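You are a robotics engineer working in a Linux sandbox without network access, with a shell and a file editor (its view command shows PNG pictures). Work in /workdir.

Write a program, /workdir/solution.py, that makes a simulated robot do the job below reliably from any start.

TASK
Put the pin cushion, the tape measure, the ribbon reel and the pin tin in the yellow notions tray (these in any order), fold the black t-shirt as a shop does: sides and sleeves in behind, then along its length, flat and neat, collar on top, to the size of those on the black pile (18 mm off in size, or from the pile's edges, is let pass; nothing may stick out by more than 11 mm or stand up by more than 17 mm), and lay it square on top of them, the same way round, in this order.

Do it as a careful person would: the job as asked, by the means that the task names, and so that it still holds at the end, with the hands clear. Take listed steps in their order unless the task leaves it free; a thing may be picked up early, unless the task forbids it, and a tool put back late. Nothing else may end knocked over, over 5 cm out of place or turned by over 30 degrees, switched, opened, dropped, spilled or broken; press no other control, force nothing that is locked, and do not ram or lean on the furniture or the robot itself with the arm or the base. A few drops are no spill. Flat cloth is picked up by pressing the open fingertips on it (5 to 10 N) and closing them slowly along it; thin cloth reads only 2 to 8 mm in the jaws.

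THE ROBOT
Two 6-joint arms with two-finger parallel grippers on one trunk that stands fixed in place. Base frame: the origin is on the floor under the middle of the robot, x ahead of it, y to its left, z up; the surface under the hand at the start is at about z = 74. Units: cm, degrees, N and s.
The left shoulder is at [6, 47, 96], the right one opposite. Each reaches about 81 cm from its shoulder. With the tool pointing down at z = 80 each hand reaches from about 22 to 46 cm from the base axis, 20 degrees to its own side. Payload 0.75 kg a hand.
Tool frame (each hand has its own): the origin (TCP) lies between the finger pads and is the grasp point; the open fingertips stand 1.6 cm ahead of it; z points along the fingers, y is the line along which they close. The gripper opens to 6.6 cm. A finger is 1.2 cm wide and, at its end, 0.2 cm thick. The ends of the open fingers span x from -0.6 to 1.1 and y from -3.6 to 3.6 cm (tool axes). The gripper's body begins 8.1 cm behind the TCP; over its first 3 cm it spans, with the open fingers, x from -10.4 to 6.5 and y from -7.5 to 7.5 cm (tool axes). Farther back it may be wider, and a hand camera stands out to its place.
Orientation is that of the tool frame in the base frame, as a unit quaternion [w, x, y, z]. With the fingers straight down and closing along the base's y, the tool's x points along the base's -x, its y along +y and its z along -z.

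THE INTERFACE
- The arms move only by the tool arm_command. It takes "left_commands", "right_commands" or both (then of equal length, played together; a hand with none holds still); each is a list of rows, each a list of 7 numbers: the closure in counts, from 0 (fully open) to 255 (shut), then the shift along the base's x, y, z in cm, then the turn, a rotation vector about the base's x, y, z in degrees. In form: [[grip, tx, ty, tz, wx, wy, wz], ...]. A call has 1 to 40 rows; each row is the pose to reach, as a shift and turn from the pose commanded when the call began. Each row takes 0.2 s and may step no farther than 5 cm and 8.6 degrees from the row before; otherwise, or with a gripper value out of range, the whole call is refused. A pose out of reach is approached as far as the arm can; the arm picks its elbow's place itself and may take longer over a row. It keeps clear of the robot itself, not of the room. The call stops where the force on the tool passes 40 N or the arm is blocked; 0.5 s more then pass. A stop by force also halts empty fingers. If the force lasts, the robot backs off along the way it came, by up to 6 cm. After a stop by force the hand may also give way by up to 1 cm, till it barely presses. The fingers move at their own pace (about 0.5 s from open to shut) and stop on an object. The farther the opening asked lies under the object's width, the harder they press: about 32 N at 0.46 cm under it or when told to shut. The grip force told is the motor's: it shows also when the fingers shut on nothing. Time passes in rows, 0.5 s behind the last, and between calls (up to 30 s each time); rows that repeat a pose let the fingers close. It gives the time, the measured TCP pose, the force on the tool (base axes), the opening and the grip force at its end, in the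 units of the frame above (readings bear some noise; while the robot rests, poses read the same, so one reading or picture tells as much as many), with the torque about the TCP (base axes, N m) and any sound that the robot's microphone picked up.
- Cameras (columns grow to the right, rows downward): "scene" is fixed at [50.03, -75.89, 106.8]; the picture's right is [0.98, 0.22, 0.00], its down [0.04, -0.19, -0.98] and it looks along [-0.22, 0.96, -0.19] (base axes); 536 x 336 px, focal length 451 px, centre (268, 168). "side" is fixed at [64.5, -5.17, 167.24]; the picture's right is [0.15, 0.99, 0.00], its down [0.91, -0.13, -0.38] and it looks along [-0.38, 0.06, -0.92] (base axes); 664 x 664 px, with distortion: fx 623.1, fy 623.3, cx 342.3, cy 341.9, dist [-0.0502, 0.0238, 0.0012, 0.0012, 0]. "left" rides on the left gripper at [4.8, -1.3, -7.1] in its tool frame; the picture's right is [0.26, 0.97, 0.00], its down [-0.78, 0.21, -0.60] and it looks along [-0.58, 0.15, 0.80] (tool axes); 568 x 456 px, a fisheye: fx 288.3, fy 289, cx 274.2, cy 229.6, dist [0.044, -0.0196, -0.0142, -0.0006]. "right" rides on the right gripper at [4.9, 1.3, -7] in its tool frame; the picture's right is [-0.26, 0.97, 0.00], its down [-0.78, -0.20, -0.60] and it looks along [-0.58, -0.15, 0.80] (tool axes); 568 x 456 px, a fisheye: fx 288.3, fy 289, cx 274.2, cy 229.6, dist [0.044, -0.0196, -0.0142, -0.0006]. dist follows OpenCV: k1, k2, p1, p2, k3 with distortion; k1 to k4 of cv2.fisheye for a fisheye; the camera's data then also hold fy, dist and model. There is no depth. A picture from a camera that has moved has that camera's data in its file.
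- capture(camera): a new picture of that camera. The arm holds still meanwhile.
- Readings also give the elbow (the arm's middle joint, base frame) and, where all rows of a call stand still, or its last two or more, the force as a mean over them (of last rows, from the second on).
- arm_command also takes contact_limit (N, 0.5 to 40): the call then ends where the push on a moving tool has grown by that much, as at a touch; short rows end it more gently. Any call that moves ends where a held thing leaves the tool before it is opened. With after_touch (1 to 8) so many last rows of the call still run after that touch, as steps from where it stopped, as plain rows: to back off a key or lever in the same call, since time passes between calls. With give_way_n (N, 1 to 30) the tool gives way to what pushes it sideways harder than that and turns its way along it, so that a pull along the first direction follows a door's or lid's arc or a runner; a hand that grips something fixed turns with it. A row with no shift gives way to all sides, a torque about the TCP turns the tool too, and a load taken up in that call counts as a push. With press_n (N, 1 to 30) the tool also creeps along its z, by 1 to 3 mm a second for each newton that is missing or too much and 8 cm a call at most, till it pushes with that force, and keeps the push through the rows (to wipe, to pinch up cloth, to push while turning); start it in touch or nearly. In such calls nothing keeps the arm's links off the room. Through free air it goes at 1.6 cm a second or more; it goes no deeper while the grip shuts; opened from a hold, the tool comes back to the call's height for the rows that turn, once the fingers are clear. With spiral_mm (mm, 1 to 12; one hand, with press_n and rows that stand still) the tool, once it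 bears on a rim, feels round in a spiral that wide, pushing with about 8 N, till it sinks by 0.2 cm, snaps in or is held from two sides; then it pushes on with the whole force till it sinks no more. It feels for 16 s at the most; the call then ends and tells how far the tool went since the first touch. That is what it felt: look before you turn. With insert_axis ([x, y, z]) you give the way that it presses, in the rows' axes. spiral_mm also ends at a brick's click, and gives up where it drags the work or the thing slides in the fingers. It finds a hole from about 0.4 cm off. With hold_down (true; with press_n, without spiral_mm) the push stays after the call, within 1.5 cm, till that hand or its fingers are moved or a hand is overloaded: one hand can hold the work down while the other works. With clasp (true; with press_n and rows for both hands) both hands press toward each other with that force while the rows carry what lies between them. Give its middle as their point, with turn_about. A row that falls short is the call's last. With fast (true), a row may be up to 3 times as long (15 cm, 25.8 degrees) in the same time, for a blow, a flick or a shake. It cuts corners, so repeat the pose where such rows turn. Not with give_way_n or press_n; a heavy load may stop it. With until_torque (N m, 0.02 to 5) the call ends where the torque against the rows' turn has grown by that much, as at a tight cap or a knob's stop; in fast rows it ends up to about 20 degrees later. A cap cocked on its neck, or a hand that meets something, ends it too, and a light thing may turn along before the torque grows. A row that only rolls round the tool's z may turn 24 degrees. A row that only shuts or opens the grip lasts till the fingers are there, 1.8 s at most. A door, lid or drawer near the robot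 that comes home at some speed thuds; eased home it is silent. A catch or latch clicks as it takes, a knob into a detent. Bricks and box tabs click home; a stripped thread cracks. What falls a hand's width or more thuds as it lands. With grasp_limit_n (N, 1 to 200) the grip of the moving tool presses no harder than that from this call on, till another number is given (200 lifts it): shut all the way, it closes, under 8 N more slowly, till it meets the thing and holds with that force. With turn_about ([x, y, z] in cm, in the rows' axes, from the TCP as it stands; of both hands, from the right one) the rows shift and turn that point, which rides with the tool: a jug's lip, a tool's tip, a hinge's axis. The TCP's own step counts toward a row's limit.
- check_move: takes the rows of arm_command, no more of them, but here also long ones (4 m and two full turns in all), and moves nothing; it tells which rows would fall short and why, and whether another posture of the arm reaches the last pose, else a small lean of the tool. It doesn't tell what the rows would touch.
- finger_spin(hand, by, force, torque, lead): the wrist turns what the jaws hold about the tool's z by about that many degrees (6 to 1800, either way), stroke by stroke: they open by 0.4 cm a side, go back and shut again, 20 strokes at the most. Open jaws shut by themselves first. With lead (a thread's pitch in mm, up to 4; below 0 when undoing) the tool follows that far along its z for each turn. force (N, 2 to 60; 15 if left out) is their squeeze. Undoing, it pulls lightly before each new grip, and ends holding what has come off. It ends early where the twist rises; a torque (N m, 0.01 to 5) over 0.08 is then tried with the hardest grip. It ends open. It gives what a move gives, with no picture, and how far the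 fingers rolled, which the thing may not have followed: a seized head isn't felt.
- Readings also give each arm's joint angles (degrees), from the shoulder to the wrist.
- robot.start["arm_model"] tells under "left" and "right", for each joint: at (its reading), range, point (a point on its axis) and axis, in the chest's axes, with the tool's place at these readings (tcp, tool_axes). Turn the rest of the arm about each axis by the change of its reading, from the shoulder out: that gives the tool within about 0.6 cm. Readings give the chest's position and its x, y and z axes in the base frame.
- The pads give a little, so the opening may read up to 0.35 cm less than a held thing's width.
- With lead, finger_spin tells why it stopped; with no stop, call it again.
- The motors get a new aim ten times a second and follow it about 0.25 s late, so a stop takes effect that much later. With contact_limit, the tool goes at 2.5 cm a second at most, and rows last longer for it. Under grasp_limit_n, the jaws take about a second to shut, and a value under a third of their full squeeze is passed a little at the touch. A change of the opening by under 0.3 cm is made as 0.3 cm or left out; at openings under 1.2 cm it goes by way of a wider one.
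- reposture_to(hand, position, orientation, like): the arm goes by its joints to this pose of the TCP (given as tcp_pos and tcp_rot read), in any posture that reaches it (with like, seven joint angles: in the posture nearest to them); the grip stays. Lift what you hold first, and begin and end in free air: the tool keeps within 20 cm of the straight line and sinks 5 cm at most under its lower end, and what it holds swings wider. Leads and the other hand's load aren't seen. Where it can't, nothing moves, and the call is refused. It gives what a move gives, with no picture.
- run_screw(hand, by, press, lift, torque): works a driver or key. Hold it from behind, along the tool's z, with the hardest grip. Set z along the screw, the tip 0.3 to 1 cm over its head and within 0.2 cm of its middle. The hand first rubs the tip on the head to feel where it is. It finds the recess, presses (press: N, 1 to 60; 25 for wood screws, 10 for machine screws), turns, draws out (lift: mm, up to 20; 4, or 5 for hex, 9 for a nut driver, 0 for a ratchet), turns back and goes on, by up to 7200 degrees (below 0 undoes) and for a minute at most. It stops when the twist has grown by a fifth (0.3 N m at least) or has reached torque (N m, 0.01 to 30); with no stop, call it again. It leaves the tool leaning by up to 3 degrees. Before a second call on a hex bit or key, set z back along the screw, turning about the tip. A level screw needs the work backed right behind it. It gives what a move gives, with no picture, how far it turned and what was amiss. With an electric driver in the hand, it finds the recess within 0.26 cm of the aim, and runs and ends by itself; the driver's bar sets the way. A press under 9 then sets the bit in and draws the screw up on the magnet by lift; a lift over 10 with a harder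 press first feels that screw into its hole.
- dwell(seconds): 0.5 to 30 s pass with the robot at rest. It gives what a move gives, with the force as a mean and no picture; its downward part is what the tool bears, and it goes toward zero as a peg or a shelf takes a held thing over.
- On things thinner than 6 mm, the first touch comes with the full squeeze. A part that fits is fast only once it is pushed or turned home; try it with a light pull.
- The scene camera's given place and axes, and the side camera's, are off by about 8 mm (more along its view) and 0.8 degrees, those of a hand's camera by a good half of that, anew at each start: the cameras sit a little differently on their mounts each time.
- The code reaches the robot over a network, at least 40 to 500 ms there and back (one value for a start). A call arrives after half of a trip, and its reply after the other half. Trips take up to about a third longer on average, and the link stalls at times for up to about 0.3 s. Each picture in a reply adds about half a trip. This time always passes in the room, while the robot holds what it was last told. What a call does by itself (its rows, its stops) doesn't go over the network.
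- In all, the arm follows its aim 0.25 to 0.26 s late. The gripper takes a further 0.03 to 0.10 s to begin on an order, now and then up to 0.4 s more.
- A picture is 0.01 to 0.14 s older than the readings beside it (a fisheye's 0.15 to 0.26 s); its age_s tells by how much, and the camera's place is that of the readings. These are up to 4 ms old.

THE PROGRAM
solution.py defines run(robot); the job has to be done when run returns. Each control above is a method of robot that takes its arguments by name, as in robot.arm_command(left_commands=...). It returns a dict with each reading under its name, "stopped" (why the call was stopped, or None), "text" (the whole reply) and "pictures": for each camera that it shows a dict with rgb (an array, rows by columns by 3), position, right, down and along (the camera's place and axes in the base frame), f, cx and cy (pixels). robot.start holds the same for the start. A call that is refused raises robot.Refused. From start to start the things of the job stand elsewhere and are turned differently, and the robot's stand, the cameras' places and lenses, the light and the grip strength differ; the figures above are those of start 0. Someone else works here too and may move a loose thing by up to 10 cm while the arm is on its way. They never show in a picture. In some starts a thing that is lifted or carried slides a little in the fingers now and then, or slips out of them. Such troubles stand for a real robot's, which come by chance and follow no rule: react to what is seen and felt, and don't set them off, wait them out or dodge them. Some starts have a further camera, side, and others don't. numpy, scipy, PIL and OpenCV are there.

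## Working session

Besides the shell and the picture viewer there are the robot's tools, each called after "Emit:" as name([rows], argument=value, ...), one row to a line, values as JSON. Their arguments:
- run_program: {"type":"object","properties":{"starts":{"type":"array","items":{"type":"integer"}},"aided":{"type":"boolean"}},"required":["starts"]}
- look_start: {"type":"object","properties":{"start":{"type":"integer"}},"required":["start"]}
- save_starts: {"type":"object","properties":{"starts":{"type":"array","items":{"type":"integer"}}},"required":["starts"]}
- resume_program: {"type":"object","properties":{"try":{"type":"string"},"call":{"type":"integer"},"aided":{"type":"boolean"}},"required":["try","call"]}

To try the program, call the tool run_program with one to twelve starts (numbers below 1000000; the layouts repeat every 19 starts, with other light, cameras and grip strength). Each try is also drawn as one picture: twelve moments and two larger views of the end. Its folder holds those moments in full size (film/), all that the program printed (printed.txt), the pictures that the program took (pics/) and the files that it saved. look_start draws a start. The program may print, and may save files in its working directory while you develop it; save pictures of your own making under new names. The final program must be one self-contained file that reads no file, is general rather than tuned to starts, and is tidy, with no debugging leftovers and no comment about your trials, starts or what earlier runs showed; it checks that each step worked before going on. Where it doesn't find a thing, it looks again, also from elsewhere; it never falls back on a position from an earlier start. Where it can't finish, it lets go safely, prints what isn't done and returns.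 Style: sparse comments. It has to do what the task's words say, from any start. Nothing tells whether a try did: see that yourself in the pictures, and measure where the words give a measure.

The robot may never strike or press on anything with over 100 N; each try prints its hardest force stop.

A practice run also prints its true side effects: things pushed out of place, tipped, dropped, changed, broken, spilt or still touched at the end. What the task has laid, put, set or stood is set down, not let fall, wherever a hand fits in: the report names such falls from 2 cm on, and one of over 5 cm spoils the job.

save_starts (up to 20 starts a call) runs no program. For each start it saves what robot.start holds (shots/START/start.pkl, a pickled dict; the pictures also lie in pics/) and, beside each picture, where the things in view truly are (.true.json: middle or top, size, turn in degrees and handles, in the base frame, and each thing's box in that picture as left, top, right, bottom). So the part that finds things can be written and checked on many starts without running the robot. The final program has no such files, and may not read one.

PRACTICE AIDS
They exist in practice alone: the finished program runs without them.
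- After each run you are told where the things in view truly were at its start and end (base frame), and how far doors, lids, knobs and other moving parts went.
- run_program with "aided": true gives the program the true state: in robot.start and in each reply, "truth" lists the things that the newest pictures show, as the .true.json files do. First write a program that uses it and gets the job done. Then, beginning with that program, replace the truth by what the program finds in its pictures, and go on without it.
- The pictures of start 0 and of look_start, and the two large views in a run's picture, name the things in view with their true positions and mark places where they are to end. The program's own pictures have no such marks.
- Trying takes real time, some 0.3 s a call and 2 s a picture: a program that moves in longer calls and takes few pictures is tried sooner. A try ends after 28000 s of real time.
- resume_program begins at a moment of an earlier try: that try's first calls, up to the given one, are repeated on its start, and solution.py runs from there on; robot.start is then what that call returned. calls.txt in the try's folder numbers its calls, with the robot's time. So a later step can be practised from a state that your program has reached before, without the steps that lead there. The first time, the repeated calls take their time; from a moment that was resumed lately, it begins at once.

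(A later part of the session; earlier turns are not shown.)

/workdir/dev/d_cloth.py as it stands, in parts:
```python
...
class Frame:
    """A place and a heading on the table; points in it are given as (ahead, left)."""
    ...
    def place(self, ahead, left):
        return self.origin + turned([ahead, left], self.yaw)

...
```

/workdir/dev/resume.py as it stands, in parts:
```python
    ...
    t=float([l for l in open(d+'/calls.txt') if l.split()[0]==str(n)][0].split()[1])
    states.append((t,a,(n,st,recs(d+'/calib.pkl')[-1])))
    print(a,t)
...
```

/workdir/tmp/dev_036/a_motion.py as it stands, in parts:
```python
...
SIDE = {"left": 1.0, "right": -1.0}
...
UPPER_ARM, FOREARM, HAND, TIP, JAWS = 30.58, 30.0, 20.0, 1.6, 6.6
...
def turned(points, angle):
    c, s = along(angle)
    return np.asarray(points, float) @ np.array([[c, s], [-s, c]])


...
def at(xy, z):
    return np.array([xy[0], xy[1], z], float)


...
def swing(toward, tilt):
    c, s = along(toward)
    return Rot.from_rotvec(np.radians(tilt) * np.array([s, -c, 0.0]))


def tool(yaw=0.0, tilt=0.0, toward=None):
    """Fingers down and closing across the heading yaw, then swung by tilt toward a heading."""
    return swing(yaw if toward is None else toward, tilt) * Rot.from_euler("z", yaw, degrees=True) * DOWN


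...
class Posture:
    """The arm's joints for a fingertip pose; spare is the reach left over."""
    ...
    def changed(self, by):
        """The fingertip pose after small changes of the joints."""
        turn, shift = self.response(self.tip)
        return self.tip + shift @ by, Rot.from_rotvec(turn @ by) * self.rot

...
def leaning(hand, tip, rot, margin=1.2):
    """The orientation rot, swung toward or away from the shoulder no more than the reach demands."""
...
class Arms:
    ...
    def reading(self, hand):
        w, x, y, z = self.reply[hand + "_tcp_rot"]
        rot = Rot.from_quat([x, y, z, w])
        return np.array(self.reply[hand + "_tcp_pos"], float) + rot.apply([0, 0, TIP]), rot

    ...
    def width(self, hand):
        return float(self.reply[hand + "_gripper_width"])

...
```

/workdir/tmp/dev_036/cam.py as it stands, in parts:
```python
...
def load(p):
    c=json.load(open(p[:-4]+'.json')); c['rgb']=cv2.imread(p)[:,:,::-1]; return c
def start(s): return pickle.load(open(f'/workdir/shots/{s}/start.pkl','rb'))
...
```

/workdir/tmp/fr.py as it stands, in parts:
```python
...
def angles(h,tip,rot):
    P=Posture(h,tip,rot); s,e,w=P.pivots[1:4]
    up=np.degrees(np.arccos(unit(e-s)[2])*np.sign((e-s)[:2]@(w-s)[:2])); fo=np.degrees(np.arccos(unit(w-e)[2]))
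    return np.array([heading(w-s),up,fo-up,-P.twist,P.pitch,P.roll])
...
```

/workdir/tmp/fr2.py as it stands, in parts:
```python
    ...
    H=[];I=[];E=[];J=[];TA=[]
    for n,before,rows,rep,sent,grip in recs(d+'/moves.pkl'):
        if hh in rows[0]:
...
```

View /workdir/tmp/a.png

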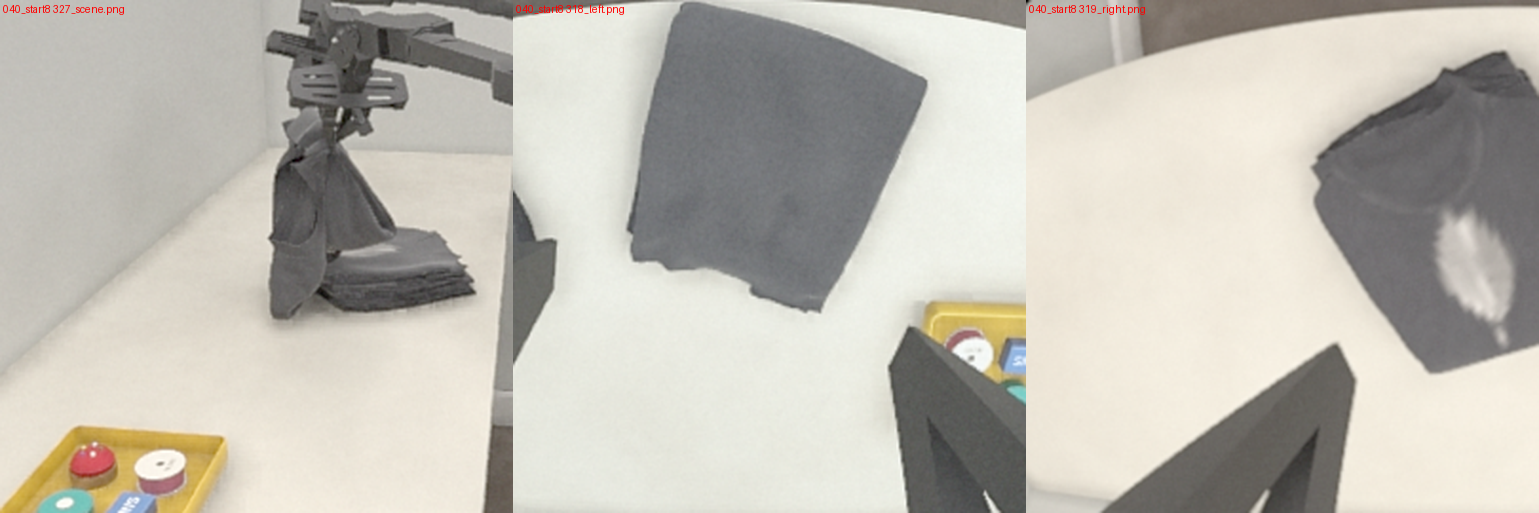

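```bash
cd /workdir; grep -n "aside\|TRAY" dev/c_notions.py | head -20; for d in runs/034_start*; do grep -m1 "table" $d/log.txt | cut -c1-200; done; cat > tmp/reach3.py <<'E'
import numpy as np
src = "".join(open("dev/"+f).read() for f in ["a_motion.py","b_vision.py","d_a_pile.py","d_cloth.py","d_spread.py","e_fold.py"])
exec(src)
def sideways(h, yaw, roll, tilt, back):
    s = SIDE[h]
    return tool(yaw + 180 * back, tilt, yaw - 90 * s) * Rot.from_euler("z", s * roll, degrees=True)
def show(h, xy, z, rot):
    p = Posture(h, at(xy, z), rot)
    return "%s sp%5.1f tw%4d pi%4d ro%5d" % (h[0], p.spare, *p.angles[3:])
for back in (0, 1):
  print("back", back)
  for xb, yb, psi in ((40, 22, -10), (43, 21, -18), (47.5, 19, -15)):
    f = Frame((xb, yb), psi)
    print(xb, yb, psi, [show(h, f.place(7.7, s*10), 74, sideways(h, psi, 0, 42, back)) for h, s in SIDE.items()], sideways("left", psi, 0, 42, back).apply([1,0,0]).round(1), sideways("left", psi, 90, 42, back).apply([1,0,0]).round(1))
    print("   up", [show(h, f.place(-3, s*8.5), 100, sideways(h, psi, 90, 50, back)) for h, s in SIDE.items()])
  for xp, yp, yaw in ((45, -21, 10), (45, -21, 24), (49, -21, 15), (45, -24, 15), (46.5,-17.4,26)):
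    g = Frame((xp, yp), yaw)
    print(xp, yp, yaw, [show(h, g.place(11, s*8.5), 100, sideways(h, yaw, 90, 50, back)) for h, s in SIDE.items()], [show(h, g.place(-8, s*8.5), 81.5, sideways(h, yaw, 180, 50, back)) for h, s in SIDE.items()])
E
python tmp/reach3.py
```

```text
24:TRAY_HALF, TRAY_RIM, TRAY_FLOOR, TRAY_SPOT = 8.5, 3.0, 0.4, 3.4
57:    colour, seen = picture.top(chart, TABLE + TRAY_RIM / 2)
60:        if 2 * TRAY_HALF - 0.8 < width and length < 2 * TRAY_HALF + 3.5 and chart.area(blob) > 0.8 * length * width:
89:        self.aside = left_end - TRAY_HALF - 1.5
124:        return self.things[name] is not None and off_square(self.things[name][0], *self.tray, TRAY_HALF) < -1.5
129:    def clear_away(self, aside=True):
135:            blocking = self.make_room() if aside else []
149:        if middle[1] > min(self.aside, 38) - 2.5 and abs(wrap(yaw, 90)) < 15 and middle[0] > 57:
153:            goal, turn = np.array([x, min(self.aside, 40)]), wrap(-yaw, 90)
155:            blocking = [n for n in self.loose() if min(off_square(self.things[n][0], *t, TRAY_HALF) for t in swept) < 3.2]
196:        spots = [middle + turned([TRAY_SPOT, TRAY_SPOT], yaw + 90 * k) for k in range(4)]
211:            room = min([norm(f - o) - 2.7 for f in fingers for o in others] + [*off_square(fingers, *self.tray, TRAY_HALF), 1.8])
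240:            goal = at(spot + ahead * along(yaw), height + TRAY_FLOOR)
241:            over = height + TRAY_RIM + 1.2
[  72] table 18.5 54.25 pile [45.2, -62.3, -18.43]
[  69] table 23.0 55.75 pile [44.02, -57.01, -3.37]
[  57] table 29.5 55.75 pile [60.15, -56.04, -10.78]
[  69] table 34.0 55.75 pile [62.6, -55.43, -22.62]
[  63] table 29.0 54.5 pile [56.5, -58.19, -15.42]
[  65] table 28.75 54.0 pile [64.29, -60.03, -40.24]
[  63] table 24.0 55.75 pile [39.87, -46.99, 4.76]
[  63] table 29.0 53.5 pile [59.96, -61.12, -18.43]
back 0
40 22 -10 ['l sp 11.0 tw -49 pi  60 ro   40', 'r sp  0.8 tw  37 pi  34 ro   34'] [-1.   0.2 -0. ] [ 0.1  0.7 -0.7]
   up ['l sp 20.9 tw -49 pi  82 ro  114', 'r sp  5.4 tw  25 pi  39 ro  -34']
43 21 -18 ['l sp  5.6 tw -43 pi  70 ro   34', 'r sp  2.0 tw  35 pi  27 ro   40'] [-1.   0.3 -0. ] [ 0.2  0.7 -0.7]
   up ['l sp 15.0 tw -47 pi  89 ro  114', 'r sp  5.3 tw  16 pi  36 ro  -21']
47.5 19 -15 ['l sp  2.4 tw -43 pi  74 ro   25', 'r sp -0.5 tw  34 pi  38 ro   37'] [-1.   0.3  0. ] [ 0.2  0.7 -0.7]
   up ['l sp 12.0 tw -48 pi  88 ro  108', 'r sp  4.3 tw  25 pi  41 ro  -34']
45 -21 10 ['l sp -3.5 tw -30 pi  66 ro   39', 'r sp  3.4 tw  49 pi  94 ro  -95'] ['l sp  7.4 tw -57 pi  18 ro  160', 'r sp 21.5 tw  57 pi  62 ro  128']
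45 -21 24 ['l sp  1.6 tw -20 pi  47 ro   26', 'r sp -1.8 tw  53 pi 113 ro  -87'] ['l sp  6.6 tw   0 pi   9 ro   89', 'r sp 17.1 tw  46 pi  74 ro  129']
49 -21 15 ['l sp -4.4 tw -28 pi  64 ro   36', 'r sp -2.3 tw  52 pi 108 ro  -83'] ['l sp  5.4 tw -44 pi  18 ro  143', 'r sp 17.2 tw  51 pi  70 ro  133']
45 -24 15 ['l sp -3.6 tw -25 pi  62 ro   32', 'r sp  1.7 tw  49 pi 102 ro  -95'] ['l sp  4.8 tw -32 pi  17 ro  129', 'r sp 20.6 tw  50 pi  69 ro  127']
46.5 -17.4 26 ['l sp  3.6 tw -23 pi  42 ro   31', 'r sp -4.4 tw  52 pi 111 ro  -86'] ['l sp  8.9 tw  -1 pi   5 ro   91', 'r sp 14.8 tw  47 pi  75 ro  133']
back 1
40 22 -10 ['l sp 11.0 tw -49 pi  60 ro -139', 'r sp  0.8 tw  37 pi  34 ro -145'] [ 1.  -0.2 -0. ] [-0.1 -0.7  0.7]
   up ['l sp 20.9 tw -49 pi  82 ro  -65', 'r sp  5.4 tw  25 pi  39 ro  145']
43 21 -18 ['l sp  5.6 tw -43 pi  70 ro -145', 'r sp  2.0 tw  35 pi  27 ro -139'] [ 1.  -0.3  0. ] [-0.2 -0.7  0.7]
   up ['l sp 15.0 tw -47 pi  89 ro  -65', 'r sp  5.3 tw  16 pi  36 ro  158']
47.5 19 -15 ['l sp  2.4 tw -43 pi  74 ro -154', 'r sp -0.5 tw  34 pi  38 ro -142'] [ 1.  -0.3  0. ] [-0.2 -0.7  0.7]
   up ['l sp 12.0 tw -48 pi  88 ro  -71', 'r sp  4.3 tw  25 pi  41 ro  145']
45 -21 10 ['l sp -3.5 tw -30 pi  66 ro -140', 'r sp  3.4 tw  49 pi  94 ro   84'] ['l sp  7.4 tw -57 pi  18 ro  -19', 'r sp 21.5 tw  57 pi  62 ro  -51']
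45 -21 24 ['l sp  1.6 tw -20 pi  47 ro -153', 'r sp -1.8 tw  53 pi 113 ro   92'] ['l sp  6.6 tw   0 pi   9 ro  -90', 'r sp 17.1 tw  46 pi  74 ro  -50']
49 -21 15 ['l sp -4.4 tw -28 pi  64 ro -143', 'r sp -2.3 tw  52 pi 108 ro   96'] ['l sp  5.4 tw -44 pi  18 ro  -36', 'r sp 17.2 tw  51 pi  70 ro  -46']
45 -24 15 ['l sp -3.6 tw -25 pi  62 ro -147', 'r sp  1.7 tw  49 pi 102 ro   84'] ['l sp  4.8 tw -32 pi  17 ro  -50', 'r sp 20.6 tw  50 pi  69 ro  -52']
46.5 -17.4 26 ['l sp  3.6 tw -23 pi  42 ro -148', 'r sp -4.4 tw  52 pi 111 ro   93'] ['l sp  8.9 tw  -1 pi   5 ro  -88', 'r sp 14.8 tw  47 pi  75 ro  -46']
```

```bash
cd /workdir; cat > tmp/lev.py <<'E'
import sys,pickle,numpy as np
src = "".join(open("dev/"+f).read() for f in ["a_motion.py"])
exec(src)
def recs(f):
    out=[]
    with open(f,'rb') as fh:
        while True:
            try: out.append(pickle.load(fh))
            except EOFError: return out
d='runs/'+sys.argv[1]; e=recs(d+'/calib.pkl')[-1][0]
for n,before,rows,reply,sent,grip in recs(d+'/moves.pkl'):
    if str(n) in sys.argv[2:]:
        for h in rows[-1]:
            w,x,y,z=reply[h+'_tcp_rot']; r=Rot.from_quat([x,y,z,w]); tip=np.array(reply[h+'_tcp_pos'])+r.apply([0,0,TIP])
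            tip,r=Posture(h,tip,r).changed(e[h][:6]); c=r.apply([0,1,0]); c*=np.sign(c[0]); o=reply[h+'_gripper_width']/2
            print(n,h,'near',(tip-o*c).round(2),'far',(tip+o*c).round(2),'slope %.1f'%np.degrees(np.arcsin(c[2])),'F',reply[h+'_force'],'T',reply[h+'_ft_torque'],Posture(h,tip,r).angles.round())
E
python tmp/lev.py 038_start8 274 275;  python tmp/lev.py 040_start8 275 277 278; python tmp/lev.py 037_start8 264 265; python - <<'E'
import pickle
s=pickle.load(open('/workdir/shots/0/start.pkl','rb'))
for j in s['arm_model']['right']['joints'] if isinstance(s['arm_model']['right'],dict) and 'joints' in s['arm_model']['right'] else [s['arm_model']['right']]: print(j)
E
```

```text
274 left near [48.9  21.98 75.21] far [54.28 20.36 75.22] slope 0.2 F [-1.9, 2.0, 10.0] T [0.13, 0.29, -0.06] [-20.  59.  65. -29.  58. 103.]
274 right near [43.91  7.63 75.37] far [49.33  5.87 75.29] slope -0.8 F [-3.6, -4.0, 3.2] T [0.01, 0.04, -0.02] [ 49.  74.  35.  16.  45. -31.]
275 left near [51.15 21.13 75.26] far [51.89 20.9  75.27] slope 0.3 F [2.7, -0.5, 4.5] T [0.01, -0.05, 0.01] [-20.  59.  65. -29.  58. 104.]
275 right near [46.16  6.95 75.44] far [46.85  6.73 75.43] slope -0.8 F [3.1, 4.9, 1.8] T [-0.02, 0.01, -0.01] [ 49.  74.  35.  16.  45. -32.]
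275 left near [48.76 21.97 75.18] far [54.17 20.35 75.18] slope -0.0 F [-5.2, 2.8, 12.5] T [0.15, 0.38, -0.08] [-20.  59.  65. -30.  58. 103.]
275 right near [44.02  7.64 75.32] far [49.37  5.91 75.24] slope -0.9 F [-4.2, -4.9, 5.2] T [0.08, 0.08, -0.02] [ 49.  75.  34.  16.  45. -31.]
277 left near [48.86 21.9  75.13] far [54.27 20.29 75.13] slope -0.0 F [-3.7, 4.1, 13.5] T [0.23, 0.42, -0.05] [-20.  59.  65. -30.  58. 103.]
277 right near [44.32  8.05 75.22] far [49.66  6.28 75.17] slope -0.5 F [-3.7, -3.2, 10.2] T [-0.02, 0.29, 0.07] [ 49.  75.  33.  16.  45. -31.]
278 left near [50.76 21.19 75.22] far [52.8  20.58 75.24] slope 0.6 F [-1.2, 0.8, 5.4] T [0.03, 0.0, 0.03] [-20.  59.  65. -30.  58. 104.]
278 right near [45.89  7.82 75.37] far [47.69  7.24 75.36] slope -0.4 F [-2.9, -2.7, 2.8] T [0.07, -0.02, -0.03] [ 50.  75.  33.  16.  45. -31.]
264 left near [50.45 22.92 75.23] far [56.05 22.36 75.25] slope 0.2 F [-1.1, 1.0, 8.3] T [0.05, 0.28, -0.08] [-18.  58.  67. -30.  53.  96.]
264 right near [48.37  8.19 75.61] far [53.8   7.44 76.13] slope 5.5 F [-0.6, -0.7, 5.4] T [0.04, 0.09, 0.03] [ 42.  77.  41.  65.  31. -91.]
265 left near [52.78 22.56 75.25] far [53.54 22.47 75.26] slope 0.3 F [2.8, -1.0, 3.8] T [-0.01, -0.07, -0.01] [-18.  58.  67. -31.  53.  97.]
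265 right near [50.66  7.74 75.65] far [51.35  7.65 75.72] slope 5.7 F [0.8, 1.4, 2.6] T [0.07, -0.02, -0.07] [ 42.  77.  41.  64.  31. -91.]
{'at': [60.5, 14.69, 0.0, 70.46, -0.06, 95.79, 60.24], 'range': [[-175.0, 175.0], [-104.0, 70.0], [0.0, 0.0], [2.0, 178.0], [-175.0, 175.0], [-105.0, 126.0], [-175.0, 175.0]], 'point': [[6.0, -47.0, -4.8], [6.0, -47.0, 0.0], [6.0, -47.0, 0.0], [12.58, -35.36, 27.51], [22.4, -18.02, 29.2], [27.31, -9.35, 30.05], [27.23, -9.5, 19.57]], 'axis': [[0.0, 0.0, 1.0], [-0.8703, 0.4925, 0.0], [0.0, 0.0, 0.0], [-0.8703, 0.4925, 0.0], [0.4907, 0.8672, 0.0846], [-0.8703, 0.4926, -0.001], [-0.0072, -0.0148, -0.9999]], 'slides': [False, False, False, False, False, False, False], 'tcp': [27.17, -9.64, 10.07], 'tool_axes': [[-1.0, -0.0036, 0.0064], [-0.0037, 0.9999, -0.0147], [-0.0064, -0.0148, -0.9999]]}
```

```bash
cd /workdir; sed -n 145,175p dev/c_notions.py; cat > tmp/reach3.py <<'E'
import numpy as np
src = "".join(open("dev/"+f).read() for f in ["a_motion.py","b_vision.py","d_a_pile.py","d_cloth.py","d_spread.py","e_fold.py"])
exec(src)
def sideways(h, yaw, tilt, fwd, roll):
    s = SIDE[h]
    return swing(yaw, fwd) * tool(yaw, tilt, yaw - 90 * s) * Rot.from_euler("z", s * roll, degrees=True)
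def show(h, xy, z, yaw, *a):
    rot = sideways(h, yaw, *a)
    p = Posture(h, at(xy, z), rot); l = leaning(h, at(xy, z), rot)
    c = turned(l.apply([-1, 0, 0])[:2], -yaw)
    return "%s sp%5.1f tw%4d pi%4d ro%5d lean%3d dir%4d" % (h[0], p.spare, *p.angles[3:], np.degrees((l * rot.inv()).magnitude()), np.degrees(np.arctan2(l.apply([-1,0,0])[2], c[0])))
for xb, yb, psi in ((40, 18, -10), (43, 17, -10), (46.5, 16, -10)):
    f = Frame((xb, yb), psi)
    print(xb, yb, psi, [show(h, f.place(7.7, s*9), 74, psi, 38, 0, 0) for h, s in SIDE.items()])
    print("   up", [show(h, f.place(-3, s*8), 97, psi, 40, 35, 50) for h, s in SIDE.items()])
for xp, yp, yaw in ((45, -24, 20), (45, -24, 32), (45, -24, 8), (49, -24, 20), (45, -27, 20), (49,-21,20)):
    g = Frame((xp, yp), yaw)
    print(xp, yp, yaw, [show(h, g.place(11, s*8), 102, yaw, 42, 40, 55) for h, s in SIDE.items()])
    print("     ", [show(h, g.place(-8, s*8), 81.5, yaw, 50, 25, 140) for h, s in SIDE.items()])
E
python tmp/reach3.py
```

```text
    def make_room(self):
        """Slides the tray to the far left, unless notions lie in the way: those are returned."""
        middle, yaw = self.tray
        if middle[1] > min(self.aside, 38) - 2.5 and abs(wrap(yaw, 90)) < 15 and middle[0] > 57:
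            return []
        blocking = None
        for x in (64, 66, 62, 68, 60):
            goal, turn = np.array([x, min(self.aside, 40)]), wrap(-yaw, 90)
            swept = [(middle + s * (goal - middle), yaw + s * turn) for s in np.linspace(0.1, 1, 10)]
            blocking = [n for n in self.loose() if min(off_square(self.things[n][0], *t, TRAY_HALF) for t in swept) < 3.2]
            if not blocking:
                self.slide_tray(goal, yaw + turn, 2.0)
                break
        return blocking

    def put_back_tray(self):
        if self.home:
            self.find_tray()
            self.slide_tray(*self.home, 1.5)

    def slide_tray(self, goal, goal_yaw, within):
        hand, arms = self.hand, self.arms
        for _ in range(4):
            middle, yaw = self.tray
            turn = goal_yaw - yaw
            if norm(goal - middle) < within and abs(turn) < 8:
                return
            walls = [(middle + 8.3 * along(n), goal + 8.3 * along(n + turn), n) for n in yaw + 90 * np.arange(4)]
            start, end, normal = min(walls, key=lambda w: max(distance(hand, w[0]), distance(hand, w[1])))
            closing = radial(hand, start) + wrap(normal + 90 - radial(hand, start), 180)
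40 18 -10 ['l sp 11.2 tw -48 pi  54 ro   32 lean  0 dir   0', 'r sp  2.2 tw  34 pi  35 ro   34 lean  0 dir   0']
   up ['l sp 15.8 tw -65 pi  43 ro  106 lean  0 dir  72', 'r sp  9.5 tw -37 pi  30 ro   40 lean  0 dir  72']
43 17 -10 ['l sp  8.5 tw -46 pi  58 ro   27 lean  0 dir   0', 'r sp  0.9 tw  33 pi  39 ro   34 lean  1 dir   0']
   up ['l sp 18.6 tw -65 pi  43 ro  105 lean  0 dir  72', 'r sp  9.2 tw -32 pi  28 ro   34 lean  0 dir  72']
46.5 16 -10 ['l sp  5.2 tw -43 pi  62 ro   21 lean  0 dir   0', 'r sp -0.8 tw  30 pi  47 ro   36 lean 13 dir   6']
   up ['l sp 21.9 tw -64 pi  43 ro  103 lean  0 dir  72', 'r sp  8.5 tw -26 pi  27 ro   25 lean  0 dir  72']
45 -24 20 ['l sp -1.3 tw  22 pi  56 ro   -9 lean 10 dir  87', 'r sp  9.8 tw  57 pi  68 ro -106 lean  0 dir  83']
      ['l sp  3.8 tw  56 pi  20 ro   14 lean  0 dir 172', 'r sp 20.8 tw  63 pi  64 ro  133 lean  0 dir 172']
45 -24 32 ['l sp -0.8 tw  35 pi  64 ro  -25 lean  7 dir  84', 'r sp  5.8 tw  55 pi  79 ro -106 lean  0 dir  83']
      ['l sp  0.2 tw  50 pi  40 ro   14 lean 10 dir 166', 'r sp 17.7 tw  52 pi  73 ro  136 lean  0 dir 172']
45 -24 8 ['l sp -3.0 tw   6 pi  51 ro    8 lean 16 dir  92', 'r sp 14.0 tw  59 pi  57 ro -105 lean  0 dir  83']
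      ['l sp  5.9 tw  28 pi   5 ro   51 lean  7 dir 173', 'r sp 14.9 tw  78 pi  55 ro  127 lean  0 dir 172']
49 -24 20 ['l sp -3.4 tw  19 pi  54 ro   -6 lean 21 dir  91', 'r sp  6.1 tw  55 pi  71 ro -101 lean  0 dir  83']
      ['l sp  2.5 tw  44 pi  20 ro   28 lean  0 dir 172', 'r sp 19.2 tw  61 pi  66 ro  138 lean  0 dir 172']
45 -27 20 ['l sp -3.7 tw  23 pi  56 ro  -11 lean 22 dir  90', 'r sp  9.8 tw  57 pi  71 ro -108 lean  0 dir  83']
      ['l sp  1.0 tw  42 pi  26 ro   28 lean  1 dir 171', 'r sp 21.3 tw  59 pi  66 ro  132 lean  0 dir 172']
49 -21 20 ['l sp -1.1 tw  18 pi  54 ro   -4 lean  9 dir  87', 'r sp  5.9 tw  55 pi  69 ro  -99 lean  0 dir  83']
      ['l sp  5.1 tw  59 pi  15 ro   13 lean  2 dir 173', 'r sp 19.4 tw  65 pi  63 ro  139 lean  0 dir 172']
```

```bash
cd /workdir; ls; ls dev tmp | head -150; wc -l dev/*.py
```

```text
__pycache__
dev
pics
runs
shots
solution.py
start0
tmp
dev:
_resume.py
a_motion.py
b_vision.py
base0.py
build.sh
c_notions.py
cal.py
cal2.py
cal3.py
cal4.py
cal5.py
cam.py
d_a_pile.py
d_cloth.py
d_spread.py
dbg.py
e_fold.py
exp1.py
exp10.py
exp11.py
exp12.py
exp13.py
exp14.py
exp15.py
exp16.py
exp17.py
exp18.py
exp19.py
exp2.py
exp20.py
exp21.py
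exp22.py
exp23.py
exp24.py
exp25.py
exp26.py
exp3.py
exp4.py
exp5.py
exp6.py
exp7.py
exp8.py
exp9.py
f_main.py
lib10.py
old
old_motion.py
resume.py
tex.py

tmp:
_l
a.png
cov.py
dev_034
dev_036
fr.py
fr2.py
h.py
k.sh
ld.py
lev.py
lg.sh
m.png
m0.pkl
m12.pkl
m2.png
m3.pkl
m8.pkl
mock.py
mont.py
op.py
pl.py
q.py
reach2.py
reach3.py
s.py
t.py
t2.py
tpl.py
v.py
z.py
     2 dev/_resume.py
   282 dev/a_motion.py
   217 dev/b_vision.py
    58 dev/base0.py
   249 dev/c_notions.py
    65 dev/cal.py
    27 dev/cal2.py
    59 dev/cal3.py
    38 dev/cal4.py
    45 dev/cal5.py
    39 dev/cam.py
   193 dev/d_a_pile.py
   168 dev/d_cloth.py
   189 dev/d_spread.py
   102 dev/dbg.py
   263 dev/e_fold.py
    49 dev/exp1.py
    82 dev/exp10.py
    26 dev/exp11.py
    45 dev/exp12.py
    34 dev/exp13.py
    40 dev/exp14.py
    30 dev/exp15.py
    21 dev/exp16.py
    20 dev/exp17.py
     9 dev/exp18.py
    29 dev/exp19.py
    23 dev/exp2.py
    22 dev/exp20.py
    42 dev/exp21.py
    19 dev/exp22.py
    16 dev/exp23.py
    23 dev/exp24.py
    12 dev/exp25.py
    16 dev/exp26.py
    19 dev/exp3.py
    25 dev/exp4.py
    19 dev/exp5.py
    28 dev/exp6.py
    60 dev/exp7.py
    21 dev/exp8.py
    38 dev/exp9.py
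    32 dev/f_main.py
    51 dev/lib10.py
   178 dev/old_motion.py
    17 dev/resume.py
    28 dev/tex.py
  3070 total
```

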